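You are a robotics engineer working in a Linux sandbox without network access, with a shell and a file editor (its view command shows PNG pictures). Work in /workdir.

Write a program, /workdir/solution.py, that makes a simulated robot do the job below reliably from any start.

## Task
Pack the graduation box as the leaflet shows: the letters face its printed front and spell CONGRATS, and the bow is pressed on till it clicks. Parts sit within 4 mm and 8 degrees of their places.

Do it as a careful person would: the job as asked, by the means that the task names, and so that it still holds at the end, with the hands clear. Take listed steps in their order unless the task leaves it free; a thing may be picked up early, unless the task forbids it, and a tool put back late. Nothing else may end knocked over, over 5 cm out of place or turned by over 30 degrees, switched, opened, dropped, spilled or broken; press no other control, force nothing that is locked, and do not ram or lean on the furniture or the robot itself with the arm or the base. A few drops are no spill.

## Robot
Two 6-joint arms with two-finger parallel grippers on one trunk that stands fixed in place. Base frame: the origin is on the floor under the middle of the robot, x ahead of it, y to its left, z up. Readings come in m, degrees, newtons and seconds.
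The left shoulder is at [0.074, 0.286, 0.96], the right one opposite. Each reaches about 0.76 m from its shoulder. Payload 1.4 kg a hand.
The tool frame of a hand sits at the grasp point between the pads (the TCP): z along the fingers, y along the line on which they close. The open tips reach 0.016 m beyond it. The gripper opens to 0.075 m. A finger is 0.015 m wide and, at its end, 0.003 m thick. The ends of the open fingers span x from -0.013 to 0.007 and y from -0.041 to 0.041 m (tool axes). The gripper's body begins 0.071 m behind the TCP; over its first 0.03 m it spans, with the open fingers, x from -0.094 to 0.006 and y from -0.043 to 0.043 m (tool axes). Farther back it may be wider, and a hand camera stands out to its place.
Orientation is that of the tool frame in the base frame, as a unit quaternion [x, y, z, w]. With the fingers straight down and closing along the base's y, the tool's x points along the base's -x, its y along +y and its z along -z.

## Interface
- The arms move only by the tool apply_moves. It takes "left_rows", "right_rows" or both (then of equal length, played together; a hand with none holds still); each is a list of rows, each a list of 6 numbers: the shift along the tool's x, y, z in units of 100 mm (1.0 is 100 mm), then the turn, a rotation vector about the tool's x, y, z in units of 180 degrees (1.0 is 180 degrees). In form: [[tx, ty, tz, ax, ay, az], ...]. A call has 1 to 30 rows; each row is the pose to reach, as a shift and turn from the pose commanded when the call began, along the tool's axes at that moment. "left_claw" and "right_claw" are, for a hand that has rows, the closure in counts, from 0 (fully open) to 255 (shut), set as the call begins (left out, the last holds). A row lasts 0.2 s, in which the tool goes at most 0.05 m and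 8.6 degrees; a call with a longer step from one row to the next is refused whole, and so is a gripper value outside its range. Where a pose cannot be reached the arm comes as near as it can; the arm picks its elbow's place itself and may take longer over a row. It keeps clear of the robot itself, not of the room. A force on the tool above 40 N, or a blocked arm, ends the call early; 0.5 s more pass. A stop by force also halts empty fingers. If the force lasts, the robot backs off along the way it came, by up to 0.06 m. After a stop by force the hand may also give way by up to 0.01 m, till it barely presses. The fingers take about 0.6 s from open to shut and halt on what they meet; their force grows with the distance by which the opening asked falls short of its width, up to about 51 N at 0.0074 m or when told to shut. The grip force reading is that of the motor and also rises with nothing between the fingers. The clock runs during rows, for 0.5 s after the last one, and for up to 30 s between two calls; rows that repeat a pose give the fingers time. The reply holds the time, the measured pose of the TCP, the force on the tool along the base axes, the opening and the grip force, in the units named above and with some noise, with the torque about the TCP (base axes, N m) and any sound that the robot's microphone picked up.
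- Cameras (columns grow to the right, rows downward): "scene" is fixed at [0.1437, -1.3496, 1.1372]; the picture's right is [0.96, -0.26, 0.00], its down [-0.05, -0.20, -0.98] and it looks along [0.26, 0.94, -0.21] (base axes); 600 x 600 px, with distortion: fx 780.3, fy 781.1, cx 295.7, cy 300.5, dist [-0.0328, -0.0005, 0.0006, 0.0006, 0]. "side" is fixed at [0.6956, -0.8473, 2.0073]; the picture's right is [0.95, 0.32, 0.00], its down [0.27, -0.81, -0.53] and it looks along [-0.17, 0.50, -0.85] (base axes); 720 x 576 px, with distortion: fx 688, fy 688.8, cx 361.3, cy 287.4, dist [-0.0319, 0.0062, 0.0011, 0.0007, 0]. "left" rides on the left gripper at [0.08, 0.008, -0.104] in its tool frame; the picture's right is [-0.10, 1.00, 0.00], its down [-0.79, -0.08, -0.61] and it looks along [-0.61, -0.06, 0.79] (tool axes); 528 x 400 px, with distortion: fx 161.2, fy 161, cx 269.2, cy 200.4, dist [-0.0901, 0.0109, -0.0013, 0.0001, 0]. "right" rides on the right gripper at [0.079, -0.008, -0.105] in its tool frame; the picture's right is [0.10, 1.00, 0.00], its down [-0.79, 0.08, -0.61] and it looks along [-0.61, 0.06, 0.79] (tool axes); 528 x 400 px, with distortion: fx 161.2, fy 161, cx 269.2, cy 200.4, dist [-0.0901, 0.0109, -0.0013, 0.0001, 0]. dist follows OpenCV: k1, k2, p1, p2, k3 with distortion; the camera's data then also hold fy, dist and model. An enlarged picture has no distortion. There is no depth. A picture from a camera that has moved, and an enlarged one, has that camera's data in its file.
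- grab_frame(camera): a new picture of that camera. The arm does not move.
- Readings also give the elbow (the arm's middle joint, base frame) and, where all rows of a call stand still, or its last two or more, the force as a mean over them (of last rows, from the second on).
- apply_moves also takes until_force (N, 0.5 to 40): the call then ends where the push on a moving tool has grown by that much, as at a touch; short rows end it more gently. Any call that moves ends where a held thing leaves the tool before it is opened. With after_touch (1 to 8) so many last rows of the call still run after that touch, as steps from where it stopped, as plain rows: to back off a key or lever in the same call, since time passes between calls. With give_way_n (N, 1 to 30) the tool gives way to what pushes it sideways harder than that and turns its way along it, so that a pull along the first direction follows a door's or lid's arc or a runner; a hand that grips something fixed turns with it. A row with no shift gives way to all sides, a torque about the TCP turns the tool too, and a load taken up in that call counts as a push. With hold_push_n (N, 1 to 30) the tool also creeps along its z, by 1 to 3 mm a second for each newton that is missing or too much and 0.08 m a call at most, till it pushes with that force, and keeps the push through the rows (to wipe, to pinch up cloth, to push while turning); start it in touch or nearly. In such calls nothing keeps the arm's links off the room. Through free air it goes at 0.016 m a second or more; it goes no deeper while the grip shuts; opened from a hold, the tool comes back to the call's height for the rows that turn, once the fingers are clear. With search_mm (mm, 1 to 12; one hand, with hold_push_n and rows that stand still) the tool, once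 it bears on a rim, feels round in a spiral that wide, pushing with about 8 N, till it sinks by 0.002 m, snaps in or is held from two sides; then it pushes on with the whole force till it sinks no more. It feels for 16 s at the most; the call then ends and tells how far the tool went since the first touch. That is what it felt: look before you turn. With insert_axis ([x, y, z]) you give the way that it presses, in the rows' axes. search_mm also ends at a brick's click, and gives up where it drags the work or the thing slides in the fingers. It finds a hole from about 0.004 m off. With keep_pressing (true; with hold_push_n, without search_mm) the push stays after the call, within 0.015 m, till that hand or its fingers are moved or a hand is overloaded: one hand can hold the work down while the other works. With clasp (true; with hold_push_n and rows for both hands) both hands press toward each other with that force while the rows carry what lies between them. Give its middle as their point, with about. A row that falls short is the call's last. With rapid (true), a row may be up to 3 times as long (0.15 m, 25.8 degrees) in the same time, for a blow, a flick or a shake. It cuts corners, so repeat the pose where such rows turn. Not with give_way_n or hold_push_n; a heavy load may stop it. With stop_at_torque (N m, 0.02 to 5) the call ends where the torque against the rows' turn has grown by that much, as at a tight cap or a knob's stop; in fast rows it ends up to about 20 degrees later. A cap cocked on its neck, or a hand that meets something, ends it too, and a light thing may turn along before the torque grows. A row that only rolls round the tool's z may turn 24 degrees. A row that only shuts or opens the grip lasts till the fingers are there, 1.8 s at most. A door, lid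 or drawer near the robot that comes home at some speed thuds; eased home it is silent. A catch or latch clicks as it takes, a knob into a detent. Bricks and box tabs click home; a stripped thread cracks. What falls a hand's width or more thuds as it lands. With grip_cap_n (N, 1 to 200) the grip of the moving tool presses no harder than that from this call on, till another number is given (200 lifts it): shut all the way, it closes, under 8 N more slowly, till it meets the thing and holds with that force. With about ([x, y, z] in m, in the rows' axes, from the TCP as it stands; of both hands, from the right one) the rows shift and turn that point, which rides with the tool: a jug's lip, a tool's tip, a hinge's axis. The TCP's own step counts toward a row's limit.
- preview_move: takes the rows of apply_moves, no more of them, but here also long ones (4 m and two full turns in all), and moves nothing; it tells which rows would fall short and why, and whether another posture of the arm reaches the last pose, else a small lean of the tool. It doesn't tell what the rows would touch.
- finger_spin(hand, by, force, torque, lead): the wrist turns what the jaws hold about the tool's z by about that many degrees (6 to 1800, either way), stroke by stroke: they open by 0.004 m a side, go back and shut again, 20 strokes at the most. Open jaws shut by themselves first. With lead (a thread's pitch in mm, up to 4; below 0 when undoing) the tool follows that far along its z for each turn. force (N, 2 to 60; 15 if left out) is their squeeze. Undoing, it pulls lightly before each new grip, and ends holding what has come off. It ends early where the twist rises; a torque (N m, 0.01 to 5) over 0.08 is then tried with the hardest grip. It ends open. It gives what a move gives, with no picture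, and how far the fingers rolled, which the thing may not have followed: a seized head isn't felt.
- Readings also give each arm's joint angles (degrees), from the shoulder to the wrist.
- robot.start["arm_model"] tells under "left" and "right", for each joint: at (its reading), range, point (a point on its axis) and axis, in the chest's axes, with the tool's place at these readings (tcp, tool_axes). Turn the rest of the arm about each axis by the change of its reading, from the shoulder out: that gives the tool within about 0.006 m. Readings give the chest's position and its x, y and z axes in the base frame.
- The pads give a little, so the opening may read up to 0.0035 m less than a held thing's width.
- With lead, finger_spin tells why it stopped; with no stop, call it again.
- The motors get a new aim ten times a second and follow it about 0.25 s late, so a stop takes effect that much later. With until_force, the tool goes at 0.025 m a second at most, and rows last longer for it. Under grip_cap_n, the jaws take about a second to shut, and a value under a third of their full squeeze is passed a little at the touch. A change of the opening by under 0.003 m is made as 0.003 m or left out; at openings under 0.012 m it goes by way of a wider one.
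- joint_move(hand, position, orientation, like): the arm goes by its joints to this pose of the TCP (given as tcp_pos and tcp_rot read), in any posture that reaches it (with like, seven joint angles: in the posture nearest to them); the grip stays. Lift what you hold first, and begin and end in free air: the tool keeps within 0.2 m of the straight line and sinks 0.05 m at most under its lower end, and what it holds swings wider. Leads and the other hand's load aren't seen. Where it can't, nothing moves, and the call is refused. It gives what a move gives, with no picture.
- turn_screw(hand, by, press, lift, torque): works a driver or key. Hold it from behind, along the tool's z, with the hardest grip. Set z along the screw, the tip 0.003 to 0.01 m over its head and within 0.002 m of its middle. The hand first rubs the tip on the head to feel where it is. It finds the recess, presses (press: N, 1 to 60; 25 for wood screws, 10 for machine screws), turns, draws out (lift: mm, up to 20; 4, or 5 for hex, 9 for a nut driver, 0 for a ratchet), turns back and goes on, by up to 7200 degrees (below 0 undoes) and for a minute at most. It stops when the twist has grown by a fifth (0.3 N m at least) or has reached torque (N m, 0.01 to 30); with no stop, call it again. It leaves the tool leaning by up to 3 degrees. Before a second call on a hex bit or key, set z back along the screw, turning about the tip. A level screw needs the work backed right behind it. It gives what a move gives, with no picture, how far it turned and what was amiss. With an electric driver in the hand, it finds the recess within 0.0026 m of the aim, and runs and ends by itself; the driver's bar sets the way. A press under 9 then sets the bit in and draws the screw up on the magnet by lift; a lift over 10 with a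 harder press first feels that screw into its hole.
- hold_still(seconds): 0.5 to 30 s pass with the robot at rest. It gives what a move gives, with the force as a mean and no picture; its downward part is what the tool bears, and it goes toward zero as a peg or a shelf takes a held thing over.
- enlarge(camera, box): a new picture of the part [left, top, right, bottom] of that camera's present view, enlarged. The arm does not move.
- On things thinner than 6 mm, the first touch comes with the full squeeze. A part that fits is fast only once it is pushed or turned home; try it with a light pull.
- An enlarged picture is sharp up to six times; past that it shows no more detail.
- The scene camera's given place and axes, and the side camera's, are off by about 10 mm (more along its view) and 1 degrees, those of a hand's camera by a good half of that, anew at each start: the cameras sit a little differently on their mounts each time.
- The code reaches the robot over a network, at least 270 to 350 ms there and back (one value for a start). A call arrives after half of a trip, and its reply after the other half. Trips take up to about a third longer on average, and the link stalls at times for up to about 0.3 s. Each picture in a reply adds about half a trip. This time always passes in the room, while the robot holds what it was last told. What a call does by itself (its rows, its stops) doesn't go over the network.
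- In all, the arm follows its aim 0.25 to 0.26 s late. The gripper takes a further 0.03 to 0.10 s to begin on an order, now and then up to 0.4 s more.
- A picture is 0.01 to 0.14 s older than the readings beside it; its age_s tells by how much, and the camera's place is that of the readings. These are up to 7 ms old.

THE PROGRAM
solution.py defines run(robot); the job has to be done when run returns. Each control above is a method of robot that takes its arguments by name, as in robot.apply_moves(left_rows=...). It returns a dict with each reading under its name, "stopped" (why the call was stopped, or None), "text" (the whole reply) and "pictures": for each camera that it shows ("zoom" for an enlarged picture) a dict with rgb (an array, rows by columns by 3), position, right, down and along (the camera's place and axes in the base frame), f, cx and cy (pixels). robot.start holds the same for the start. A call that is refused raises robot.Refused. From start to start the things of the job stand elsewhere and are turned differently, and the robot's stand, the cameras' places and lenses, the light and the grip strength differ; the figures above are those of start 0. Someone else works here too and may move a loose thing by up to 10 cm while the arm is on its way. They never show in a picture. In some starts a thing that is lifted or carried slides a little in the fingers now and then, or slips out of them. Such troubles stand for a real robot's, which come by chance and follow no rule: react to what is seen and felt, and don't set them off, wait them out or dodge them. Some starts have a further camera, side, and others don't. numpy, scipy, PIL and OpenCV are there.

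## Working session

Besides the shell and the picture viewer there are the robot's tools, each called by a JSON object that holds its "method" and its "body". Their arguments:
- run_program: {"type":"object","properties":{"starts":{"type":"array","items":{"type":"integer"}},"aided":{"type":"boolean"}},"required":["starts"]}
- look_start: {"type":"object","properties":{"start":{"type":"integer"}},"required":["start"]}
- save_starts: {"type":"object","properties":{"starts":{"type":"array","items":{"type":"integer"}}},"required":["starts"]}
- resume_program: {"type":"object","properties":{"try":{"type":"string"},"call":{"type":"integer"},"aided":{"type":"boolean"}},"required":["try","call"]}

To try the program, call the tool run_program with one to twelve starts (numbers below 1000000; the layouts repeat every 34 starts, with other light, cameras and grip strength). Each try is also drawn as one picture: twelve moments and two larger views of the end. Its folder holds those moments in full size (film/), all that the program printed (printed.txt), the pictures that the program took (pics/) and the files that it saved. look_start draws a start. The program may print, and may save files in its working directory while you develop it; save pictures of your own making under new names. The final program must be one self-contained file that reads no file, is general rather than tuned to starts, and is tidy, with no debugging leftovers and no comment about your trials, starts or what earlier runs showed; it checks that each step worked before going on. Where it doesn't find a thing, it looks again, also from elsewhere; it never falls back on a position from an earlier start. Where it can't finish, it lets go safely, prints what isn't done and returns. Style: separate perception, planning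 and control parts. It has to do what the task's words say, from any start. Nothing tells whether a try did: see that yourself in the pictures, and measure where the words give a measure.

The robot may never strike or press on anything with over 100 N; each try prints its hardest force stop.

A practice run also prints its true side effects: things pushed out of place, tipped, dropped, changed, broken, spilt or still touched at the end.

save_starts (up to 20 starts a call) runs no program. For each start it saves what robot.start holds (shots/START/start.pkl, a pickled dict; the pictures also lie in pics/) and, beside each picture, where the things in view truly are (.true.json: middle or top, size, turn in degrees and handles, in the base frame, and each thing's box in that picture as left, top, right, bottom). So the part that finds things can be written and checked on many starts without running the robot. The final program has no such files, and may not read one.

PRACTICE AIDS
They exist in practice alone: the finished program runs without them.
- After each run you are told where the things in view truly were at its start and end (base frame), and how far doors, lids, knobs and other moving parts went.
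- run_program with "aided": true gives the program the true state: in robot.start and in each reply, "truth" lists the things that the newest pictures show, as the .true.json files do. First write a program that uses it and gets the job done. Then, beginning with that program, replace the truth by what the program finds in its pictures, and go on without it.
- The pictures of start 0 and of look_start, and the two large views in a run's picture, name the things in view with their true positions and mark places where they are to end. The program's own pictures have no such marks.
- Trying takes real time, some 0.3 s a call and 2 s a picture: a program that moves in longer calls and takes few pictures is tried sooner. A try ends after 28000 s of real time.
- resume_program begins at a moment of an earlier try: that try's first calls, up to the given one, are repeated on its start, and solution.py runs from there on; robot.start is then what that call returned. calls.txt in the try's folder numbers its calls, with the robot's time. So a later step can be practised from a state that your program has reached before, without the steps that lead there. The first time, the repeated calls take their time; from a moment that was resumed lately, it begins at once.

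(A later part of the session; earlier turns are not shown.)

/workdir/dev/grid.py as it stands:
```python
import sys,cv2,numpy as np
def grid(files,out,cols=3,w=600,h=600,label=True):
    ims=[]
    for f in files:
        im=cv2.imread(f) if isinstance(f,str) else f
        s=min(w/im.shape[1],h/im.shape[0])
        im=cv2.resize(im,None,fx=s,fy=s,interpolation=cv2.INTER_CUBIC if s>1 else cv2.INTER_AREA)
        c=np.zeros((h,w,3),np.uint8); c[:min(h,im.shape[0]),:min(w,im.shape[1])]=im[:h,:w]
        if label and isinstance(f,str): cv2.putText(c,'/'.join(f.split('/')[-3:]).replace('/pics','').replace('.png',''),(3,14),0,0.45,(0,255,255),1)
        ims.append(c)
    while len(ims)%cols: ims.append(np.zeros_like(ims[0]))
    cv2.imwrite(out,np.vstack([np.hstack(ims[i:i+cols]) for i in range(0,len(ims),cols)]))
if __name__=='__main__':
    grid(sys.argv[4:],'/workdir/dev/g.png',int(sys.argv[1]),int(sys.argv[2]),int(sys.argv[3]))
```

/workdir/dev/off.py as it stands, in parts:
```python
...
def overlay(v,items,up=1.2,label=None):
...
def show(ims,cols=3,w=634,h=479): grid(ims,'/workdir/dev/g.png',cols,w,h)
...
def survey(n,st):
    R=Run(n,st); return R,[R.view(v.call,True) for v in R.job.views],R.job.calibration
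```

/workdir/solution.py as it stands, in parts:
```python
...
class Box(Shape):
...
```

```bash
cd /workdir && cat src/25_shapes.py
```

```text
# ======================================================================================
# The parts. Sizes are in mm for the full-size kit; all of them follow one measured scale.
# A part's frame stands on its foot, with x along its long side. The box is printed on -y.
# ======================================================================================

# As the leaflet shows them: the back row, then the front row, each from the left.
SLOTS = [(x, y) for y in (33.76, -33.76) for x in (-92.4, -30.8, 30.8, 92.4)]
FLAVOURS = ["chocolate", "lemon", "red velvet", "lemon", "lemon", "red velvet", "lemon", "chocolate"]
LETTERS = "CONGRATS"
LETTER_HUES = np.array([355, 27, 50, 120, 183, 217, 272, 325]) * DEG


def total(rgb):
    return rgb.sum(-1) + 0.05


def saturation(rgb):
    return (rgb.max(-1) - rgb.min(-1)) / total(rgb)


def hue(rgb):
    return np.arctan2(np.sqrt(3) * (rgb[..., 1] - rgb[..., 2]), 2 * rgb[..., 0] - rgb[..., 1] - rgb[..., 2])


def vivid(rgb):
    """Strong colours, and weaker ones that are no shade of wood."""
    cool = np.maximum(rgb[..., 2] - rgb[..., 1], rgb[..., 1] - rgb[..., 0]) / total(rgb)
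    weak = ramp(saturation(rgb), 0.07, 0.13) * ramp(cool, 0.02, 0.06)
    return np.maximum(ramp(saturation(rgb), 0.3, 0.42), weak) * ramp(total(rgb), 0.4, 0.7)


COLOURS = {
    "navy": lambda c: ramp((c[..., 2] - c[..., 0]) / total(c), 0.06, 0.16),
    "gold": lambda c: ramp((np.minimum(c[..., 0], 1.3 * c[..., 1]) - c[..., 2]) / total(c), 0.06, 0.18),
    "not table": lambda c: np.maximum(ramp((c[..., 0] - c[..., 2]) / total(c), 0.04, 0.12), ramp(total(c), 1.7, 1.2)),
    "crumb": lambda c: ramp(c[..., 2], 0.45, 0.2),
    "blue": lambda c: c[..., 2],
    "red share": lambda c: c[..., 0] / total(c),
    "vivid": vivid,
    "finger": lambda c: ramp(total(c) / 3, 0.65, 0.45) * ramp(saturation(c), 0.2, 0.1),
}


def block(half_x, half_y, low, high, per_side=1):
    return np.r_[rectangle(half_x, half_y, low, per_side), rectangle(half_x, half_y, high, per_side)]


def lathe(*profile):
    return np.concatenate([circle(radius, z) for radius, z in profile])


class Shape:
    """A part whose outline shows as the end of one colour."""

    colour = plan_colour = None
    plan_height = 0
    plan_yaws = np.arange(0, 180, 3) * DEG
    is_hand = False

    def __init__(self, scale=1.0):
        self.unit = scale * MM
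        self.solids = [solid * self.unit for solid in self.build()]
        self.corners = np.concatenate(self.solids + [np.zeros((1, 3))])
        self.height, self.radius = self.corners[:, 2].max(), length(self.corners[:, :2]).max()

    def build(self):
        """Its convex pieces."""
        return []

    def pattern(self, x, y):
        """Where the plan colour is and where it is not, seen from above."""
        radius = np.hypot(x, y)
        return radius < 18, (radius > 29) & (radius < 35)

    def contour(self, view, pose):
        """Points of its edges, their normals in the picture, and the colour that ends there."""
        return [(*silhouette(view, pose, self.solids), self.colour)]

    def settle(self, views, pose):
        """A first guess that is near enough for the fit of the edges."""
        return pose


class Fingers(Shape):
    is_hand = True

    def contour(self, view, pose):
        points, normals = silhouette(view, pose, finger_solids(view.gap))
        tips = points[:, 2] > -0.04
        return [(points[tips], normals[tips], "finger")]


class Box(Shape):
    colour = plan_colour = "navy"
    plan_height = 12

    def build(self):
        return [block(139, 79.3, 0, 3.7, 6), np.r_[block(133.1, 73.5, 3.7, 19.6, 6), rectangle(131.1, 71.5, 23.6, 6)]]

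    def pattern(self, x, y):
        edge = np.maximum(np.abs(x) - 133, np.abs(y) - 73)
        return (edge > -14) & (edge < -2), (edge > 14) & (edge < 26)

    def print_seen(self, views, pose):
        """How plainly the lettering shows on the wall at -y."""
        band = lattice(np.arange(-120, 121, 2), [-73.5], [9, 11, 13, 15])
        views = [view for view in views if self.faces(view, pose, band[len(band) // 2], [0, -1, 0]) > 0.3]
        lettered, blank = band[np.abs(band[:, 0]) < 60], band[np.abs(band[:, 0]) > 90]
        return [contrast([view], "red share", lettered * self.unit, blank * self.unit, pose) for view in views]

    def faces(self, view, pose, point, normal):
        ray = carry(inverse(pose), origin(view.pose)) - point * self.unit
        return ray @ normal / length(ray)


class Insert(Shape):
    colour = plan_colour = "gold"
    plan_height = 12

    def build(self):
        legs = [np.r_[lattice([-129, 129], [side * 69.45, side * 67], [10.4]), lattice([-124.3, 124.3], [side * 65.1], [0])]
                for side in (1, -1)]
        return [block(129, 69.45, 10.4, 12.7, 6), block(13.5, 5.6, 12.7, 34)] + legs

    def pattern(self, x, y):
        hole = np.min([np.hypot(x - a, y - b) for a, b in SLOTS], 0)
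        edge = np.maximum(np.abs(x) - 129, np.abs(y) - 69.45)
        return (edge < -3) & (hole > 25), (hole < 16) | (edge > 6) & (edge < 14)

    def contour(self, view, pose):
        inward = -np.tile(circle(1, 0, count=16), (len(SLOTS), 1))
        rims = (np.repeat(np.c_[SLOTS, np.full(len(SLOTS), 12.7)], 16, 0) - 22 * inward) * self.unit
        far = np.sum((carry(inverse(pose), origin(view.pose)) - rims) * inward, 1) > 0
        rims[far, 2] = 10.4 * self.unit
        normals = picture_normals(view, pose, rims, np.cross(inward, [0, 0, 1]), inward)
        return super().contour(view, pose) + [(rims, normals, self.colour)]


class Cake(Shape):
    colour, plan_colour = "crumb", "not table"
    plan_height, plan_yaws = 30, [0.0]
    SPOKE = np.array([[6.8, 39.8], [14.5, 37.6], [20.5, 31.4]])

    def build(self):
        return [lathe((21.7, 20.8), (22.5, 24), (20, 30.5), (14, 36.3), (6.5, 38.8)), lathe((19, 0), (21.7, 20.8))]

    def spokes(self, offset=0.0, radii=(9, 12, 15.5, 18.5)):
        """Points on the eight lines of icing, or that angle beside them."""
        profile = np.c_[radii, np.zeros(len(radii)), np.interp(radii, *self.SPOKE.T)]
        return carry(turn(Z, np.arange(8) * np.pi / 4 + offset), profile).reshape(-1, 3) * self.unit

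    def icing(self, views, poses):
        return contrast(views, "blue", self.spokes(), self.spokes(np.pi / 8), poses)

    def settle(self, views, pose, reach=12 * MM):
        for span, step, yaws in ((reach, 1.5 * MM, np.arange(0, 45, 7.5)), (1.5 * MM, 0.5 * MM, np.arange(-6, 7, 2))):
            steps = np.arange(-span, span + step / 2, step)
            x, y, yaw = lattice(steps, steps, yaws * DEG).T
            poses = pose @ upright(x, y, 0, yaw)
            pose = poses[np.argmax(self.icing(views, poses))]
        return pose

    def contour(self, view, pose):
        points = self.spokes(radii=np.arange(8, 20, 1.5))
        along = self.spokes(radii=np.arange(8, 20, 1.5) + 0.1) - points
        along /= length(along)[:, None]
        across = np.cross([0, 0, 1], points)
        across /= length(across)[:, None]
        rays = carry(inverse(pose), origin(view.pose)) - points
        facing = np.sum(np.cross(along, across) * rays, 1) > 0.25 * length(rays)
        points, along, across = points[facing], along[facing], across[facing]
        edges = [(points + side * 1.3 * self.unit * across, picture_normals(view, pose, points, along, -side * across), self.colour)
                 for side in (1, -1)]
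        return [(*silhouette(view, pose, self.solids[:1]), self.colour)] + edges


class Bow(Shape):
    colour, plan_colour = "gold", "not table"
    plan_height, plan_yaws = 27, [0.0]

    def build(self):
        return [lathe((16.7, 0), (16.7, 21)), lathe((16.7, 21), (24.5, 26.5), (16, 32.5))]


class Rack(Shape):
    plan_colour, plan_height = "vivid", 43
    HOLES = lattice([-76.5, -25.5, 25.5, 76.5], [-27.5, 27.5])

    def build(self):
        return [block(102, 43, 0, 20)]

    def pattern(self, x, y):
        along, across = np.abs(np.abs(np.abs(x) - 51) - 25.5), np.abs(np.abs(y) - 27.5)
        return (along < 9) & (across < 4.5), (along > 20) & (along < 32) & (across < 8) | (np.abs(y) < 5) & (np.abs(x) < 90)


class Pick(Shape):
    MIDDLE = 38.5

    def __init__(self, scale, colour):
        super().__init__(scale)
        self.colour = colour

    def build(self):
        disc = lathe((13.5, -4), (14.5, -3), (14.5, 3), (13.5, 4))
        return [disc[:, [0, 2, 1]] + [0, 0, self.MIDDLE], lathe((2.1, 0), (2.1, 24))]

    def contour(self, view, pose):
        return [(*silhouette(view, pose, self.solids[:1]), self.colour)]


class Lid(Shape):
    colour = plan_colour = "gold"
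    plan_height = TOP = 78
    HALF = 137, 77
    RIBBON, TAIL = 7, 20

    def build(self):
        return [block(*self.HALF, 0, self.TOP, 6), lathe((10.6, self.TOP), (10.6, self.TOP + 16))]

    def pattern(self, x, y):
        x, y = np.abs(x), np.abs(y)
        return (x < 5) & (y < 75), (x > 12) & (x < 24) & (y < 75) | (x < 8) & (y > 84) & (y < 96)

    def contour(self, view, pose):
        width, across = self.RIBBON, self.HALF[1]
        strips = [rectangle(width, across, self.TOP)]
        strips += [lattice([-width, width], [side * across], [self.TAIL, self.TOP]) for side in (1, -1)]
        points, normals = silhouette(view, pose, [strip * self.unit for strip in strips])
        clear = ~view.hidden(carry(pose, points), [carry(pose, self.solids[1])], front_only=False)
        return [(points[clear], normals[clear], self.colour)]
```

```bash
cd /workdir && cat src/30_vision.py
```

```text
# ======================================================================================
# Perception: pictures, edges and the fitting of known shapes
# ======================================================================================

def sample(image, pixels):
    """Interpolated values at an array of pixel positions."""
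    flat = np.asarray(pixels, np.float32).reshape(-1, 2)
    grid = np.resize(flat, (len(flat) // 256 + 1, 256, 2)) if len(flat) else np.zeros((1, 1, 2), np.float32)
    values = cv2.remap(image, grid, None, cv2.INTER_LINEAR, borderMode=cv2.BORDER_REPLICATE)
    return values.reshape((-1,) + image.shape[2:])[:len(flat)].reshape(pixels.shape[:-1] + image.shape[2:])


def likeness(rgb, sample_rgb):
    chroma = np.array(sample_rgb) / total(np.array(sample_rgb))
    strength = length(chroma - chroma.mean())
    return ramp(length(rgb / total(rgb)[..., None] - chroma), 0.04 + 0.35 * strength, 0.02 + 0.15 * strength)


def hull(pixels):
    """Indices of the convex outline, in the order that has the outside on the right."""
    return cv2.convexHull(np.asarray(pixels * 16, np.float32), clockwise=False, returnPoints=False).ravel()


def right_of(directions):
    return directions[..., ::-1] * [1, -1] / (length(directions)[..., None] + 1e-12)


def depth_in(polygon, points):
    """How far inside a convex polygon the points lie."""
    normals = right_of(np.roll(polygon, -1, 0) - polygon)
    return np.min(np.sum(polygon * normals, 1) - points @ normals.T, -1)


class View:
    """An undistorted picture of a hand camera, with colours relative to the table's white."""

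    def __init__(self, picture, white, joints, lag, gap, model):
        self.rgb = cv2.GaussianBlur(np.minimum(picture["rgb"] / white, 255 / white.max()).astype(np.float32), (0, 0), 0.7)
        self.focal, self.centre = picture["f"], np.array([picture["cx"], picture["cy"]])
        self.size = np.array(self.rgb.shape[1::-1])
        self.joints, self.lag, self.gap, self.model = joints, lag, gap, model
        self.colours = {}
        self.locate()

    def locate(self):
        """Takes the camera's place from the arm's model as it now stands."""
        self.pose = self.model.camera(self.joints + self.model.play(self.lag))
        self.hand = self.pose @ inverse(self.model.camera_in_hand)

    def project(self, points):
        local = (points - origin(self.pose)) @ self.pose[:3, :3]
        depth = np.maximum(local[..., 2], 0.005)
        return self.focal * local[..., :2] / depth[..., None] + self.centre, depth

    def colour(self, name):
        """For each pixel, how well it matches a named colour or a given (r, g, b), from 0 to 1."""
        if name not in self.colours:
            self.colours[name] = (COLOURS[name](self.rgb) if name in COLOURS else likeness(self.rgb, name)).astype(np.float32)
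        return self.colours[name]

    def contains(self, pixels):
        return np.all((pixels > 3) & (pixels < self.size - 4), -1)

    def mask(self, solids, grow):
        mask = np.zeros(self.rgb.shape[:2], np.uint8)
        for solid in solids:
            pixels = np.clip(self.project(solid)[0], -4000, 4000)
            cv2.fillConvexPoly(mask, np.round(pixels[hull(pixels)]).astype(np.int32), 1)
        return cv2.dilate(mask, np.ones((2 * grow + 1,) * 2, np.uint8))

    def shows(self, pixels):
        """Whether the pixels are in the picture and not taken up by the hand."""
        if "hand" not in self.colours:
            body = lattice([-0.1, 0.006], [-0.06, 0.06], [-0.042, -0.07])
            solids = [carry(self.hand, solid) for solid in finger_solids(self.gap) + [body]]
            self.colours["hand"] = self.mask(solids, 2 + int(self.focal / 150)).astype(np.float32)
        return self.contains(pixels) & (sample(self.colours["hand"], pixels) < 0.5)

    def hidden(self, points, solids, front_only=True):
        """Whether the points lie behind any of the solids."""
        pixels, depth = self.project(points)
        hidden = np.zeros(len(points), bool)
        for solid in solids:
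            corners, distance = self.project(solid)
            if distance.min() > 0.01:
                margin = 1.5 * MM * self.focal / distance.mean()
                hidden |= (depth > distance.mean() * front_only) & (depth_in(corners[hull(corners)], pixels) > -margin)
        return hidden


def silhouette(view, pose, solids, covers=(), spacing=4):
    """Points on the joint outline of convex solids, and the outward normals in the picture."""
    outlines = []
    for solid in list(solids) + list(covers):
        pixels, depth = view.project(carry(pose, solid))
        if (depth > 0.01).sum() > 2:
            order = np.flatnonzero(depth > 0.01)[hull(pixels[depth > 0.01])]
            outlines.append((solid[order], pixels[order], depth[order]))
    points, normals = [np.zeros((0, 3))], [np.zeros((0, 2))]
    for index, (corners, pixels, depth) in enumerate(outlines[:len(solids)]):
        sides = np.roll(pixels, -1, 0) - pixels
        ends = np.r_[0, np.cumsum(length(sides))]
        along = np.arange(spacing / 2, min(ends[-1], 20000), spacing)
        a = np.searchsorted(ends, along) - 1
        b = (a + 1) % len(corners)
        share = (along - ends[a]) / length(sides)[a]
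        spots = pixels[a] + share[:, None] * sides[a]
        keep = view.contains(spots)
        for other, outline in enumerate(outlines):
            if other != index:
                keep &= depth_in(outline[1], spots) < (0.0 if other > index else -0.05)
        share = share * depth[a] / (share * depth[a] + (1 - share) * depth[b])
        points.append((corners[a] + share[:, None] * (corners[b] - corners[a]))[keep])
        normals.append(right_of(sides[a])[keep])
    return np.concatenate(points), np.concatenate(normals)


def picture_normals(view, pose, points, tangents, outward):
    """Normals in the picture of curves in space, on the side to which the outward vectors point."""
    pixels = view.project(carry(pose, points))[0]
    normals = right_of(view.project(carry(pose, points + 0.1 * MM * tangents))[0] - pixels)
    side = np.sum((view.project(carry(pose, points + 0.1 * MM * outward))[0] - pixels) * normals, 1)
    return normals * np.where(side < 0, -1, 1)[:, None]


def find_edges(view, colour, pixels, normals, reach):
    """Along each normal, the place within reach (pixels) where the colour ends, and if there is one."""
    steps = np.arange(-np.ceil(reach) - 3, np.ceil(reach) + 4)
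    profile = sample(view.colour(colour), pixels[:, None] + steps[:, None] * normals[:, None])
    fall = (profile[:, :-6] + profile[:, 1:-5] + profile[:, 2:-4]
            - profile[:, 4:-2] - profile[:, 5:-1] - profile[:, 6:]) / 3
    best = np.argmax(fall - 0.25 * (steps[3:-3] / reach) ** 2, 1)
    offset = steps[3:-3][best]
    steps = np.arange(-3.5, 3.6, 0.5)
    colours = sample(view.rgb, pixels[:, None] + (offset[:, None] + steps)[..., None] * normals[:, None])
    contrast = colours[:, :3].mean(1) - colours[:, -3:].mean(1)
    slope = np.maximum(-np.diff(np.einsum("ntc,nc->nt", colours, contrast), axis=1), 0)
    slope = np.maximum(slope - 0.4 * slope.max(1, keepdims=True), 0) + 1e-12
    offset = offset + slope @ (steps[:-1] + 0.25) / slope.sum(1)
    return pixels + offset[:, None] * normals, fall[np.arange(len(best)), best] > 0.35


@dataclass
class Fit:
    pose: np.ndarray
    information: np.ndarray
    support: float
    points: int


def visible_contour(view, shape, pose, blockers):
    for points, normals, colour in shape.contour(view, pose):
        world = carry(pose, points)
        pixels = view.project(world)[0]
        keep = view.contains(pixels) if shape.is_hand else view.shows(pixels) & ~view.hidden(world, blockers)
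        if keep.any():
            yield points[keep], normals[keep], colour


def fit_shape(views, shape, pose, spread, reaches, blockers=(), prior=None):
    """Moves the shape onto the edges of the pictures.

    The spread is how far it may differ from the prior, in its own axes. Each of the reaches is
    one round, in which edges are looked for that far from the shape's contour.
    """
    prior = pose if prior is None else prior
    stiffness = np.diag(1 / np.square(spread))
    for reach in reaches:
        matches, expected = [], 0
        for view in views:
            for points, normals, colour in visible_contour(view, shape, pose, blockers):
                pixels, depth = view.project(carry(pose, points))
                edges, found = find_edges(view, colour, pixels, normals, max(2.5, reach * view.focal / depth.mean()))
                matches.append((view, points[found], normals[found], edges[found]))
                expected += len(points)
        for _ in range(3):
            information, pull, close = np.zeros((6, 6)), stiffness @ unscrew(inverse(pose) @ prior), 0
            for view, points, normals, edges in matches:
                pixels, depth = view.project(carry(pose, points))
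                zoom = view.focal / depth
                miss = np.sum((edges - pixels) * normals, 1)
                slope = np.c_[normals, -np.sum(normals * (pixels - view.centre), 1) / view.focal] * zoom[:, None]
                slope = slope @ view.pose[:3, :3].T @ pose[:3, :3]
                slope = np.c_[slope, np.cross(points, slope)]
                noise = 0.35 + zoom * reach / 6
                weight = min(1, 40 / (len(points) + 1)) / (noise ** 2 + miss ** 2)
                information += slope.T @ (weight[:, None] * slope)
                pull += slope.T @ (weight * miss)
                close += np.sum(np.abs(miss) < 2 * noise)
            pose = pose @ screw(np.linalg.solve(information + stiffness, pull))
    return Fit(pose, information, close / max(expected, 1), expected)


def contrast(views, colour, marked, blank, poses):
    """For each pose, the colour's mean at the marked points less that at the blank ones."""
    means = []
    for points in (marked, blank):
        amount, count = 0.0, 0.2 * len(points)
        for view in views:
            pixels = view.project(carry(poses, points))[0]
            seen = view.shows(pixels)
            amount, count = amount + np.sum(seen * sample(view.colour(colour), pixels), -1), count + seen.sum(-1)
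        means.append((amount, count - 0.2 * len(points), count))
    (on, on_count, on_full), (off, off_count, off_full) = means
    trust = np.minimum(on_count / on_full, off_count / off_full)
    return trust * (on / np.maximum(on_count, 1) - off / np.maximum(off_count, 1))


PLAN_CELL = 3 * MM
PLAN_X, PLAN_Y = np.arange(0.1, 1.0, PLAN_CELL), np.arange(-0.8, 0.8, PLAN_CELL)


def plan_map(views, colour, height):
    """Where the views agree that the colour is at this height; one half where none shows anything."""
    points = lattice(PLAN_X, PLAN_Y, [height])
    layers = []
    for view in views:
        pixels = view.project(points)[0]
        ray = points - origin(view.pose)
        seen = view.shows(pixels) & (length(ray[:, :2]) < -1.9 * ray[:, 2])
        layers.append(np.where(seen, sample(view.colour(colour), pixels), np.nan))
    layers = np.sort(layers, 0)
    lowest = np.take_along_axis(layers, np.isfinite(layers).sum(0, keepdims=True) // 4, 0)
    return np.nan_to_num(lowest, nan=0.5).astype(np.float32).reshape(len(PLAN_X), len(PLAN_Y))


def candidates(views, shape, table, count=1, allowed=None):
    """The places on the table where the shape's pattern shows best, as (score, pose)."""
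    plan = plan_map(views, shape.plan_colour, table + shape.plan_height * shape.unit)
    reach = int(1.25 * shape.radius / PLAN_CELL) + 3
    x, y = np.mgrid[-reach:reach + 1, -reach:reach + 1] * PLAN_CELL / shape.unit
    scores = []
    for yaw in shape.plan_yaws:
        inside, outside = shape.pattern(x * np.cos(yaw) + y * np.sin(yaw), y * np.cos(yaw) - x * np.sin(yaw))
        scores.append(cv2.filter2D(plan, -1, (inside / inside.sum() - outside / outside.sum()).astype(np.float32)))
    score, which, spots = np.max(scores, 0).ravel(), np.argmax(scores, 0).ravel(), lattice(PLAN_X, PLAN_Y)
    if allowed:
        score[~allowed(spots)] = -1
    found = []
    for _ in range(count):
        best = np.argmax(score)
        found.append((float(score[best]), upright(*spots[best], table, shape.plan_yaws[which[best]])))
        score[length(spots - spots[best]) < 0.04] = -1
    return found


class Eye:
    """The camera on one hand."""

    WIDE = (100, 20, 440, 277)
    FINGERS = (180, 150, 360, 286)

    def __init__(self, robot, arm):
        self.robot, self.arm = robot, arm
        first = robot.start["pictures"][arm.side]
        self.lens = first["f"], np.array([first["cx"], first["cy"]]), first["dist"]
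        self.size = np.array(first["rgb"].shape[1::-1])
        self.mount = inverse(arm.reading) @ self.stated_pose(first)
        arm.model.mount = arm.model.camera_in_hand = self.mount
        self.tints, self.level = [], 180.0

    @staticmethod
    def stated_pose(picture):
        pose = shift(*picture["position"])
        pose[:3, :3] = Rotation.from_matrix(np.c_[picture["right"], picture["down"], picture["along"]]).as_matrix()
        return pose

    def look(self, box=WIDE):
        picture = self.robot.enlarge(camera=self.arm.side, box=[int(edge) for edge in box])["pictures"]["zoom"]
        joints = self.arm.model.backward(self.stated_pose(picture) @ inverse(self.mount))
        return View(picture, self.white(picture["rgb"]), joints, self.arm.lag, self.arm.gap, self.arm.model)

    def white(self, rgb):
        """The table's colour in this picture: the camera's tint at the picture's exposure."""
        pixels = cv2.resize(np.asarray(rgb, np.float32), None, fx=0.25, fy=0.25, interpolation=cv2.INTER_AREA).reshape(-1, 3)
        if len(self.tints) < 15:
            usable = pixels[pixels.max(1) < 245]
            bright = np.median(usable[usable.min(1) >= np.percentile(usable.min(1), 70)], 0)
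            self.tints.append(bright / bright.mean())
        tint = np.median(self.tints, 0)
        plain = pixels / tint
        plain = plain[(saturation(plain) < 0.05) & (plain.min(1) > 90)]
        if len(plain) > 0.03 * len(pixels):
            self.level = np.percentile(plain.mean(1), 65)
        return (tint * self.level).astype(np.float32)

    def look_at(self, points):
        """A picture that is filled by the points."""
        focal, centre, distortion = self.lens
        local = carry(inverse(self.arm.model.camera(self.arm.joints)), points)
        rays = np.clip(local[:, :2] / np.maximum(local[:, 2:], 0.01), -1.5, 1.5)
        radius = np.sum(rays ** 2, 1, keepdims=True)
        pixels = centre + focal * rays * (1 + distortion[0] * radius + distortion[1] * radius ** 2)
        low, high = pixels.min(0), pixels.max(0)
        half = self.size / 2 * np.clip(np.max((high - low) / self.size), 1 / 6, 0.68)
        middle = np.clip((low + high) / 2, half, self.size - half)
        return self.look(np.r_[middle - half, middle + half])
```

```bash
cd /workdir && cat src/40_calibration.py src/50_planning.py src/60_control.py src/70_job.py
```

```text
# ======================================================================================
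# Perception: calibration of both arms on the box
# ======================================================================================

class Calibration:
    """The errors of both arms, the table's height and the kit's scale, from many views of the box."""

    # Joint offsets, sag, camera mount, drift, backlash and tilt of the shoulder, as in Kinematics.
    USUAL = np.r_[np.zeros(6), [0.035 * DEG] * 2, np.zeros(10), -0.5 * DEG, 0, Kinematics.BACKLASH, [-0.22 * DEG] * 2]
    SPREAD = np.r_[np.array([0.4, 0.4, 0.5, 3.5, 2.5, 2.5, 0.03, 0.03]) * DEG, [7 * MM] * 3, [0.5 * DEG] * 3,
                   [0.03] * 3, [0.5 * DEG] * 3, 0.2 * Kinematics.BACKLASH, [0.2 * DEG] * 2]
    SLACK = np.r_[[0.6 * MM] * 3, [0.12 * DEG] * 3]
    MIDDLE = np.array([0, 25, 80, 70, 90, 0]) * DEG

    def __init__(self, models, table):
        self.models = models
        self.mounts = {side: model.mount for side, model in models.items()}
        self.sights = {side: [] for side in models}
        self.errors = {side: np.zeros(len(self.SPREAD)) for side in models}
        self.first_table = table
        self.fingers_seen = dict.fromkeys(models, False)
        self.kit = np.array([0.5, 0, table, 0, 0.97])

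    @property
    def box(self):
        return upright(*self.kit[:4])

    @property
    def scale(self):
        return self.kit[4]

    def guesses(self, side, view):
        """Where the box may be; an arm without any sight yet may be far off."""
        if self.sights[side]:
            yield self.box
            return
        for table in self.kit[2] + np.array([0, 0.03, -0.03]):
            pose = candidates([view], Box(self.scale), table)[0][1]
            yield pose @ turn(Z, np.pi * round((self.kit[3] - heading(pose)) / np.pi))

    def sight(self, side, view):
        """Looks for the box in one more view and refines that arm. Returns whether it was found."""
        reaches = np.array([40, 30, 25, 20, 14, 9, 5, 3, 2, 1]) * MM
        fit = max((fit_shape([view], Box(self.scale), guess, [0.03] * 3 + [5 * DEG] * 3, reaches)
                   for guess in self.guesses(side, view)), key=lambda fit: fit.support)
        if fit.support < (0.7 if self.sights[side] else 0.85) or fit.points < 40:
            return False
        first_arm = not any(sights for other, sights in self.sights.items() if other != side)
        if first_arm and not self.sights[side]:
            self.kit[[0, 1, 3]] = *origin(fit.pose)[:2], heading(fit.pose)
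        lever = inverse(fit.pose) @ view.hand
        stretched = ramp(view.joints[2], 45 * DEG, 25 * DEG)
        slack = unscrew(lever @ screw(np.diag(self.SLACK * (1 + stretched))) @ inverse(lever))
        covariance = np.linalg.inv(fit.information + np.eye(6)) + slack.T @ slack
        seen = inverse(view.pose) @ fit.pose
        seen[:3, 3] /= self.scale
        self.sights[side].append((view.joints, view.lag, seen, np.linalg.cholesky(np.linalg.inv(covariance)).T))
        self.refine([side], first_arm, 8)
        return True

    def sight_fingers(self, side, views):
        """Finds the camera's true place on the hand from the outline of the fingers."""
        model = self.models[side]
        for view in views:
            view.pose = model.camera_in_hand
        reaches = np.array([14, 10, 7, 5, 3, 2, 1, 1]) * MM
        fit = fit_shape(views, Fingers(), np.eye(4), [8 * MM] * 3 + [0.5 * DEG] * 3, reaches)
        self.fingers_seen[side] = fit.support > 0.5
        model.camera_in_hand = inverse(fit.pose) @ model.camera_in_hand if self.fingers_seen[side] else model.mount
        self.refine([other for other, sights in self.sights.items() if sights])

    def refine(self, sides, with_kit=True, rounds=30):
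        """Fits from the present values and afresh; near a stretched elbow the fit has false minima."""
        def misses(values, least_bend):
            if with_kit:
                self.kit = values[-5:].copy()
            self.errors.update(zip(sides, values[:len(sides) * len(self.SPREAD)].reshape(len(sides), -1).copy()))
            usual = [(self.kit[2] - self.first_table) / 0.05, (self.scale - 0.97) / 0.05]
            return np.concatenate([usual] + [self.apply(side, least_bend) for side in sides])

        def solve(values, least_bend=0.0):
            return least_squares(misses, values, loss="soft_l1", f_scale=2, x_scale=steps, max_nfev=rounds, args=[least_bend])

        errors, kit = np.concatenate([self.errors[side] for side in sides]), self.kit[:5 * with_kit]
        steps = np.r_[np.ones(len(errors)), np.full(len(kit), 0.01)]
        results = solve(np.r_[errors, kit]), solve(solve(np.r_[0 * errors, kit], 50 * DEG).x)
        misses(min(results, key=lambda result: result.cost).x, 0.0)

    def apply(self, side, least_bend):
        """Puts the errors into the arm's model. Returns how badly they fit, in standard deviations."""
        model = self.models[side]
        values = self.USUAL + self.errors[side] * self.SPREAD
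        model.offsets, model.flex, mount, model.drift, model.backlash, tilt = np.split(values, [6, 8, 14, 20, 26])
        model.mount = self.mounts[side] @ screw(mount)
        model.stance = shift(*model.base) @ turn(X, model.sign * tilt[0]) @ turn(Y, tilt[1]) @ shift(*-model.base)
        astray = origin(model.camera(self.MIDDLE) @ inverse(model.mount)) - origin(model.forward(self.MIDDLE))
        used = [sight[0][2] > least_bend for sight in self.sights[side]]
        loose = origin(model.mount @ inverse(model.camera_in_hand)) * self.fingers_seen[side]
        return np.r_[self.errors[side], astray / (6 * MM), loose / (1.5 * MM), self.misfit(side)[used].ravel()]

    def misfit(self, side):
        model = self.models[side]
        joints, lags, seen, weights = map(np.array, zip(*self.sights[side]))
        expected = inverse(model.camera(joints + model.play(lags))) @ self.box
        expected[:, :3, 3] /= self.scale
        return np.einsum("nij,nj->ni", weights, unscrew(inverse(seen) @ expected))


# ======================================================================================
# Planning
# ======================================================================================

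def viewing_poses(model, target, table, count):
    """Poses that look at the target from as different joint angles as possible, in a short tour."""
    distance, tilt, swing, roll = lattice([0.24, 0.3, 0.36], np.arange(0, 50, 10) * DEG,
                                          np.arange(-45, 46, 15) * DEG, np.array([-25, 0, 25]) * DEG).T
    poses = tool_pose(np.zeros(3), model.azimuth(target) + swing, tilt) @ turn(Z, roll)
    aim = origin(model.camera_in_hand) + distance[:, None] * [-0.17, 0, 0.985]
    poses[:, :3, 3] = target - np.einsum("nij,nj->ni", poses[:, :3, :3], aim)
    cameras = origin(poses @ model.camera_in_hand)
    good = (model.margin(poses) > 3 * DEG) & (origin(poses)[:, 2] > table + 0.15) & (cameras[:, 2] > table + 0.18)
    good &= (origin(poses)[:, 0] < target[0] + 0.02) & (length(origin(poses)[:, :2] - model.base[:2]) > 0.27)
    poses = poses[good & (model.joints(poses, 2)[:, 2] > 32 * DEG)]
    joints = model.joints(poses) * [2, 1, 1, 1, 1, 0.5]
    chosen = [np.argmin(length(joints - joints.mean(0)))]
    while len(chosen) < count:
        chosen.append(np.argmax(length(joints[:, None] - joints[chosen]).min(1)))
    tour = [chosen.pop(0)]
    while chosen:
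        tour.append(chosen.pop(np.argmin(length(joints[chosen] - joints[tour[-1]]))))
    return poses[tour]


def radial_pose(model, outward, radius, height, tilt):
    """A pose in the arm's own plane; the angle counts from straight ahead towards the arm's side."""
    azimuth = -model.sign * outward * DEG
    point = model.base + [radius * np.cos(azimuth), radius * np.sin(azimuth), height]
    return tool_pose(point, azimuth, tilt * DEG)


PARKING = (35, 0.3, 0.03, 5)
FIRST_LOOKS = [(0.0, 0.0), (0.06, 0.0), (0.0, 0.12), (0.0, -0.12), (-0.08, 0.0)]
SURVEY = {"left": [(-0.08, -0.03), (-0.12, 0.2), (0.1, 0.16), (0.1, 0.42), (-0.12, 0.46)],
          "right": [(0.06, -0.02), (-0.12, -0.12), (0.12, -0.36), (-0.1, -0.4)]}


def overview_pose(model, target, distance=0.38):
    """The pose from which the target is seen best: steeply, clear of the fingers, from about that far."""
    radius, height, tilt = lattice(np.arange(0.26, 0.56, 0.02), np.arange(0.17, 0.38, 0.02), np.arange(-10, 41, 4) * DEG).T
    azimuth = model.azimuth(target)
    points = np.c_[model.base[:2] + radius[:, None] * [np.cos(azimuth), np.sin(azimuth)], target[2] + height]
    poses = tool_pose(points, azimuth, tilt)
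    cameras = poses @ model.camera_in_hand
    rays, seen = target - origin(cameras), carry(inverse(cameras), target)
    cost = (length(rays[:, :2]) / rays[:, 2]) ** 2 + 4 * (length(rays) / distance - 1) ** 2
    cost += 6 * (np.arctan2(seen[:, 1], seen[:, 2]) + 28 * DEG) ** 2
    allowed = (model.margin(poses) > 0) & (length(points[:, :2] - model.base[:2]) < max(0.3, length(target[:2] - model.base[:2]) - 0.05))
    return poses[np.argmin(np.where(allowed, cost, np.inf))]


# ======================================================================================
# Control
# ======================================================================================

class Friction:
    """How far a joint's command has to run ahead of the joint, refined from every free move."""

    LEAST_STEP = np.array([0.3, 0.7, 0.5, 0.9, 0.6, 0.6]) * DEG
    SCATTER = np.array([0.08, 0.25, 0.17, 0.25, 0.18, 0.25]) * DEG

    def __init__(self):
        self.learned = np.zeros((2, 6))
        self.count = np.zeros((2, 6))

    @staticmethod
    def lag(joints, direction):
        band = np.array([0.3, 0.45 + 0.12 * abs(gravity_load(joints)[0]), 1.1, 1.3, 1.05, 1.05]) * DEG
        return np.array([0, -0.3, -0.3, 0, 0, 0]) * DEG + direction * band

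    def lead(self, joints, direction):
        back, forth = self.learned
        return self.lag(joints, direction) + (forth + back) / 2 + direction * (forth - back) / 2

    def learn(self, direction, miss):
        for joint in np.flatnonzero(direction):
            index = (int(direction[joint] > 0), joint)
            self.count[index] += 1
            self.learned[index] += np.clip(miss[joint], -DEG, DEG) * max(1 / (self.count[index] + 1), 0.15)


class Arm:
    """Moves one arm along paths of joint angles and works its gripper."""

    EASING = np.array([0, 0.6, 0.7, 0.6, 0, 0])
    SUBSETS = [list(joints) for size in range(1, 7) for joints in itertools.combinations(range(6), size)]

    def __init__(self, robot, side):
        self.robot, self.side = robot, side
        self.model = Kinematics(side, robot.start["chest position"])
        self.friction = Friction()
        self.note(robot.start)
        self.command, self.lag = self.motors.copy(), np.zeros(6)

    def note(self, reply):
        self.reply = reply
        self.reading = shift(*reply[self.side + "_tcp_pos"])
        self.reading[:3, :3] = Rotation.from_quat(reply[self.side + "_tcp_rot"]).as_matrix()
        self.motors = self.model.backward(self.reading)
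        self.gap = reply[self.side + "_finger_gap"]

    @property
    def joints(self):
        return self.motors + self.model.play(self.lag)

    @property
    def pose(self):
        return self.model.hand(self.joints)

    def strides(self, first, second, metres, angle):
        """How many steps of that size lie between two sets of joint angles."""
        poses = self.model.forward(np.linspace(first, second, 9))
        steps = unscrew(inverse(poses[:-1]) @ poses[1:])
        return 8 * max(length(steps[:, :3]).max() / metres, length(steps[:, 3:]).max() / angle)

    def send(self, commands, **options):
        """Plays joint commands as rows. Returns why the robot stopped early, if it did."""
        rows = [self.command]
        for command in commands:
            count = int(self.strides(rows[-1], command, 0.046, 8 * DEG)) + 1
            rows += list(np.linspace(rows[-1], command, count + 1)[1:])
        for start in range(1, len(rows), 30):
            chunk = np.array(rows[start:start + 30])
            steps = unscrew(inverse(self.model.forward(self.command)) @ self.model.forward(chunk))
            options[self.side + "_rows"] = (steps / ([0.1] * 3 + [np.pi] * 3)).tolist()
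            self.note(self.robot.apply_moves(**options))
            if self.reply["stopped"]:
                self.lag = self.friction.lag(self.motors, 0)
                self.command = self.motors + self.lag
                return self.reply["stopped"]
            self.command = chunk[-1]
        return None

    def anchor(self):
        """States the present command outright: rows are relative, and their rounding adds up."""
        pose = self.model.forward(self.command)
        try:
            self.note(self.robot.joint_move(hand=self.side, position=origin(pose).tolist(),
                                            orientation=Rotation.from_matrix(pose[:3, :3]).as_quat().tolist(),
                                            like=np.insert(self.command / DEG, 2, 0).tolist()))
        except self.robot.Refused:
            pass

    def follow(self, path, free=True, **options):
        """Drives the joints through the path, each command leading its joint by the friction."""
        easing = self.EASING * (self.friction.lag(self.joints, 0) - self.lag)
        commands, previous = [], self.joints
        direction, run = np.zeros(6), np.zeros(6)
        for joints in path:
            step = joints - previous
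            moving = np.abs(step) > 1e-5
            run = np.where(moving & (np.sign(step) != direction), 0, run) + np.abs(step)
            direction = np.where(moving, np.sign(step), direction)
            lag = np.where(direction, self.friction.lag(joints, direction), self.lag + easing)
            leading = joints - self.model.play(lag) + self.friction.lead(joints, direction)
            commands.append(np.where(direction, leading, self.command + easing))
            previous = joints
        self.lag = lag
        stopped = self.send(commands + commands[-1:], **options)
        if free and not stopped:
            self.friction.learn(direction * (run > 1.5 * DEG), path[-1] - self.joints)
        return stopped

    def ramp_to(self, joints, stride):
        """A path from here to there that starts and ends gently."""
        count = int(1.4 * self.strides(self.joints, joints, stride, 6 * DEG)) + 2
        share = np.linspace(0, 1, count + 1)[1:, None]
        return self.joints + (joints - self.joints) * (share - 0.7 * np.sin(2 * np.pi * share) / (2 * np.pi))

    def travel(self, pose, stride=0.035, **options):
        return self.follow(self.ramp_to(self.model.joints(pose), stride), **options)

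    def best_joints(self, pose, point, tolerance):
        """Joint angles near the pose in which each joint either stays or slips a full step."""
        goal = self.model.joints(pose)
        jacobian = self.model.jacobian(goal, point) / np.asarray(tolerance)[:, None]
        rest = jacobian @ (goal - self.joints)
        best, lowest = self.joints, rest @ rest
        for subset in self.SUBSETS:
            columns = jacobian[:, subset]
            step = np.linalg.lstsq(columns, rest, rcond=None)[0]
            step = np.sign(step) * np.maximum(np.abs(step), Friction.LEAST_STEP[subset])
            cost = np.sum((rest - columns @ step) ** 2) + np.sum((columns * Friction.SCATTER[subset]) ** 2)
            if cost < lowest:
                best, lowest = self.joints.copy(), cost
                best[subset] += step
        return best

    def place(self, pose, point=(0, 0, 0), tolerance=(MM, MM, 2.5 * MM, DEG, DEG, DEG), stride=0.008, **options):
        """A short, exact move. The point is the place on the hand that matters."""
        joints = self.best_joints(pose, point, tolerance)
        if np.array_equal(joints, self.joints):
            return None
        return self.follow(self.ramp_to(joints, stride), **options)

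    def jaws(self, gap):
        return {self.side + "_claw": int(np.clip(round(255 * (1 - gap / FULL_GAP)), 0, 255))}

    def open_to(self, gap):
        self.send([self.command] * 2, **self.jaws(gap))

    def grip(self, force):
        self.send([self.command] * 2, grip_cap_n=force, **self.jaws(0))


# ======================================================================================
# The job
# ======================================================================================

class Job:
    def __init__(self, robot):
        self.arms = {side: Arm(robot, side) for side in ("left", "right")}
        self.eyes = {side: Eye(robot, arm) for side, arm in self.arms.items()}

    def park(self, arm):
        arm.travel(radial_pose(arm.model, *PARKING), **arm.jaws(FULL_GAP))

    def calibrate(self):
        for arm in self.arms.values():
            self.park(arm)
        calibration = Calibration({side: arm.model for side, arm in self.arms.items()}, self.arms["left"].model.base[2] - 0.22)
        self.views = []
        for side, arm in self.arms.items():
            eye = self.eyes[side]
            for x, y in FIRST_LOOKS:
                arm.travel(overview_pose(arm.model, origin(calibration.box) + [x, y, 0]))
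                if calibration.sight(side, eye.look()):
                    break
            else:
                raise Trouble("the box was not found")
            target, fingers = origin(calibration.box), []
            for index, pose in enumerate(viewing_poses(arm.model, target, target[2], 11)):
                arm.travel(pose, **arm.jaws((FULL_GAP, 0.03, 0.05)[index % 3]))
                view = eye.look_at(carry(calibration.box, rectangle(0.18, 0.12, 0)))
                calibration.sight(side, view) or print('no sight')
                if index % 2:
                    fingers.append(eye.look(Eye.FINGERS))
            calibration.sight_fingers(side, fingers)
            arm.anchor()
            for x, y in SURVEY[side]:
                spot = np.array([target[0] + x, y, target[2]])
                arm.travel(overview_pose(arm.model, spot), **arm.jaws(FULL_GAP))
                self.views.append(eye.look_at(spot + circle(0.23, 0)))
            self.park(arm)
        self.calibration = calibration
        for view in self.views:
            view.locate()
```

```bash
cd /workdir && cat build.sh dev/wrap.py dev/x1.py dev/off.py dev/t23.py
```

```text
#!/bin/bash
# build.sh [experiment]: with an experiment file the development wrapper is added
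cd /workdir
if [ -n "$1" ]; then cat src/[0-8]*.py dev/wrap.py dev/$1.py > solution.py; else cat src/*.py > solution.py; fi
python3 -m py_compile solution.py


# ---------------- development wrapper ----------------
import pickle as _pk, time as _time, copy as _copy
class Spy:
    def __init__(s, robot):
        s._r = robot; s.start = robot.start; s.Refused = robot.Refused; s.n = 0; s.log = []
    def __getattr__(s, name):
        if name.startswith('__'): raise AttributeError(name)
        def call(**kw):
            s.n += 1
            r = getattr(s._r, name)(**kw)
            e = {k: v for k, v in r.items() if k != 'pictures'}
            if r.get('pictures'): e['cam'] = {k: v for k, v in r['pictures']['zoom'].items() if k != 'rgb'}
            s.log.append((s.n, name, kw, e))
            if r.get('stopped'): print('  [%d] STOPPED %s' % (s.n, r['stopped']))
            return r
        return call
class _P(_pk.Pickler):
    def persistent_id(s, o): return 'robot' if isinstance(o, Spy) else None
    def reducer_override(s, o):
        if isinstance(o, type) and o.__name__ in globals() and globals()[o.__name__] is o and o.__module__ == Spy.__module__:
            return eval, ("__import__('builtins')._G['%s']" % o.__name__,)
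        if isinstance(o, View):
            d = dict(o.__dict__); d['rgb'] = None; d['colours'] = {}
            return object.__new__, (View,), d
        return NotImplemented
import builtins as _b; _b._G = globals()
def dump(o, name):
    with open(name, 'wb') as f: _P(f).dump(o)
def undump(name, robot=None):
    u = type('U', (_pk.Unpickler,), dict(persistent_load=lambda s, p: robot))(open(name, 'rb')); return u.load()
VIEWS = []
_look = Eye.look
def _look2(self, box=Eye.WIDE):
    v = _look(self, box); v.call = self.robot.n; v.side = self.arm.side; v.white = (np.median(self.tints, 0) * self.level).astype(np.float32)
    c = _copy.copy(v); c.rgb = None; c.colours = {}; VIEWS.append(c); return v
Eye.look = _look2
MOVES = []
_follow = Arm.follow
def _follow2(self, path, free=True, **o):
    q0 = self.joints; r = _follow(self, path, free, **o)
    MOVES.append(dict(call=self.robot.n, side=self.side, q0=q0, goal=np.array(path[-1]), q=self.joints, cmd=self.command, free=free, stopped=r)); return r
Arm.follow = _follow2
def finish(spy):
    dump(dict(views=VIEWS, moves=MOVES, log=spy.log), 'log.pkl')
def run(robot):
    spy = Spy(robot); t0 = _time.process_time(); np.set_printoptions(precision=1, suppress=True, linewidth=170)
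    try:
        job = Job(spy); job.calibrate(); c = job.calibration
        tb = robot.start['truth'][0] if 'truth' in robot.start else None
        print('box', np.round(c.kit * [1000, 1000, 1000, 1 / DEG, 278], 1), 'cpu', round(_time.process_time() - t0), 'clock', spy.log[-1][3]['clock'])
        for s in c.sights: print(s, length(c.misfit(s)), 'err', round(float(np.sum(c.errors[s] ** 2)), 1))
        dump(job, 'job.pkl')
    finally: finish(spy)
# offline helpers: loads the current sources and a run's views
import glob,os,sys,numpy as np,cv2,copy,time
exec(''.join(open(f).read() for f in sorted(glob.glob('/workdir/src/[0-8]*.py')))+open('/workdir/dev/wrap.py').read())
sys.path.insert(0,'/workdir/dev')
from grid import grid
from tr import truth
np.set_printoptions(precision=3,suppress=True,linewidth=170)
def rundir(n,st): return '/workdir/runs/%03d_start%d'%(n,st)
class Run:
    def __init__(s,n,st):
        s.d=rundir(n,st); s.st=st; L=undump(s.d+'/log.pkl'); s.views={v.call:v for v in L['views']}; s.moves=L['moves']; s.log=L['log']; s.notes=L.get('notes')
        s.files=sorted([f for f in glob.glob(s.d+'/pics/*_zoom.png')],key=lambda f:int(os.path.basename(f).split('_')[0]))
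        s.files=dict(zip(sorted(s.views),s.files[-len(s.views):]))
        s.job=undump(s.d+'/job.pkl') if os.path.exists(s.d+'/job.pkl') else None
    def view(s,call,recal=False):
        v=copy.copy(s.views[call]); v.raw=cv2.imread(s.files[call])
        v.rgb=cv2.GaussianBlur(np.minimum(v.raw[...,::-1]/v.white,255/v.white.max()).astype(np.float32),(0,0),0.7); v.colours={}
        if recal: v.model=s.job.arms[v.side].model; v.locate()
        return v
def overlay(v,items,up=1.2,label=None):
    im=cv2.resize(v.raw,None,fx=up,fy=up,interpolation=cv2.INTER_CUBIC)
    for it in items:
        shape,pose=it[:2]; col=it[2] if len(it)>2 else (0,0,255)
        for p,n,c in (visible_contour(v,shape,pose,()) if hasattr(shape,'contour') else [(shape,0,0)]):
            for q in v.project(carry(pose,p))[0]:
                if abs(q).max()<3000: cv2.circle(im,tuple(np.round((q+0.5)*up*4-2).astype(int)),3,col,-1,cv2.LINE_AA,2)
    cv2.putText(im,label or '%d %s'%(v.call,v.side),(3,14),0,0.5,(0,255,255),1)
    return im
def show(ims,cols=3,w=634,h=479): grid(ims,'/workdir/dev/g.png',cols,w,h)
SETS=[(22,15),(22,17),(22,3),(22,14),(21,1),(21,7)]
def survey(n,st):
    R=Run(n,st); return R,[R.view(v.call,True) for v in R.job.views],R.job.calibration
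from off import *
def best_views(views,P,k=2):
    sc=[]
    for v in views:
        px,d=v.project(P+circle(.022,0)); ray=origin(v.pose)-P
        sc.append(v.shows(px).all()*v.focal/length(ray)*(ray[2]/length(ray))**1.5)
    return [views[i] for i in np.argsort(sc)[::-1][:k] if sc[i]>0]
for n,st in SETS:
    R,views,c=survey(n,st); T=c.kit[2]; t=time.time(); tr=truth(st); off=c.kit[:2]-tr[0]['centre'][:2]
    cakes=[k for k in tr if 'cake' in k['name']]; xy=np.array([k['centre'][:2] for k in cakes])+off
    ins=candidates(views,Insert(c.scale),T)[0]; rack=candidates(views,Rack(c.scale),T)[0]
    big=[(Insert(c.scale),ins[1]),(Rack(c.scale),rack[1]),(Box(c.scale),c.box)]
    def allowed(spots,m=0.015):
        ok=np.ones(len(spots),bool)
        for sh,p in big:
            l=np.abs(carry(inverse(p),np.c_[spots,0*spots[:,0]])[:,:2]); ok&=(l>sh.corners[:,:2].max(0)+m).any(1)
        return ok
    lid=candidates(views,Lid(c.scale),T,2,lambda s:allowed(s,.06))
    print(st,'ins %.2f rack %.2f lid %.2f %.2f'%(ins[0],rack[0],lid[0][0],lid[1][0]))
    big.append((Lid(c.scale),lid[0][1]))
    allv=[R.view(k,True) for k in sorted(R.views)]; B=Box(c.scale)
    print('  print',[np.round(np.median(x),3) if len(x:=B.print_seen(allv,p)) else None for p in (c.box,c.box@turn(Z,np.pi))],round(c.kit[3]/DEG),tr[0]['yaw'])
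    C=Cake(c.scale)
    for sc,p in candidates(views,C,T,13,allowed):
        bv=best_views(views,carry(p,[0,0,.03]),1); q=C.settle(bv,p); d=length(xy-origin(q)[:2]); k=np.argmin(d)
        col=np.median(sample(bv[0].rgb,bv[0].project(carry(q,C.spokes(np.pi/8)))[0]),0) if bv else 0
        print('   %.2f icing %.2f'%(sc,C.icing(bv,q)),origin(q)[:2],col,cakes[k]['name'][:5]+' %.1f'%(d[k]/MM) if d[k]<.02 else '')
```

View /workdir/start0/pics/000_side.png

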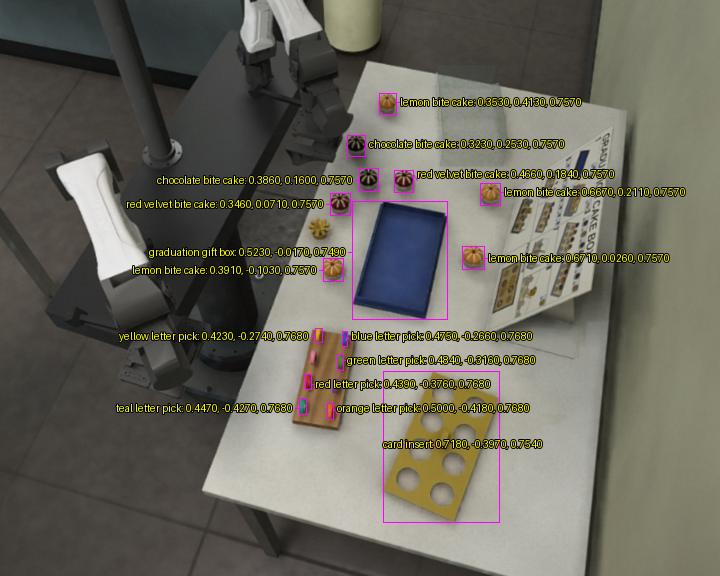

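```bash
cd /workdir/dev && cat tr.py grid.py && cat > t27.py <<'E'
from off import *
R,views,c=survey(22,17)
show([overlay(v,[(Box(c.scale),c.box)]) for v in views],3,528,400)
print([v.rgb.shape for v in views],[round(v.focal) for v in views])
E
python3 t27.py; ls ../runs/023_start3; cat ../runs/023_start3/printed.txt | head -40
```

```text
import json,glob,numpy as np
def truth(i):
    T=[]
    for f in glob.glob(f'/workdir/shots/{i}/pics/*.true.json'):
        for t in json.load(open(f))['things']:
            if not any(t['name']==u['name'] and t['centre']==u['centre'] for u in T): T.append(t)
    return T
if __name__=='__main__':
    names=set()
    for i in range(20):
        T=truth(i)
        names|={t['name'] for t in T}
        print(i,len(T))
        seen=set()
        for t in T:
            n=t['name']
            if 'cake' in n or 'pick' in n:
                k=n.split()[-1]
                if k in seen: continue
                seen.add(k)
            print('    ',n,t['centre'],t['size'],t['yaw'],t['foot_top_z'])
        print('    cakes',[tuple(t['centre'][:2]) for t in T if 'cake' in t['name']])
    print(names)
import sys,cv2,numpy as np
def grid(files,out,cols=3,w=600,h=600,label=True):
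    ims=[]
    for f in files:
        im=cv2.imread(f) if isinstance(f,str) else f
        s=min(w/im.shape[1],h/im.shape[0])
        im=cv2.resize(im,None,fx=s,fy=s,interpolation=cv2.INTER_CUBIC if s>1 else cv2.INTER_AREA)
        c=np.zeros((h,w,3),np.uint8); c[:min(h,im.shape[0]),:min(w,im.shape[1])]=im[:h,:w]
        if label and isinstance(f,str): cv2.putText(c,'/'.join(f.split('/')[-3:]).replace('/pics','').replace('.png',''),(3,14),0,0.45,(0,255,255),1)
        ims.append(c)
    while len(ims)%cols: ims.append(np.zeros_like(ims[0]))
    cv2.imwrite(out,np.vstack([np.hstack(ims[i:i+cols]) for i in range(0,len(ims),cols)]))
if __name__=='__main__':
    grid(sys.argv[4:],'/workdir/dev/g.png',int(sys.argv[1]),int(sys.argv[2]),int(sys.argv[3]))
[(399, 528, 3), (399, 528, 3), (399, 528, 3), (399, 528, 3), (399, 528, 3), (399, 528, 3), (399, 528, 3), (399, 528, 3), (399, 528, 3)] [282, 264, 269, 251, 265, 284, 267, 307, 267]
calls.txt
film
film.png
pics
printed.txt
solution.py
z.pkl
```

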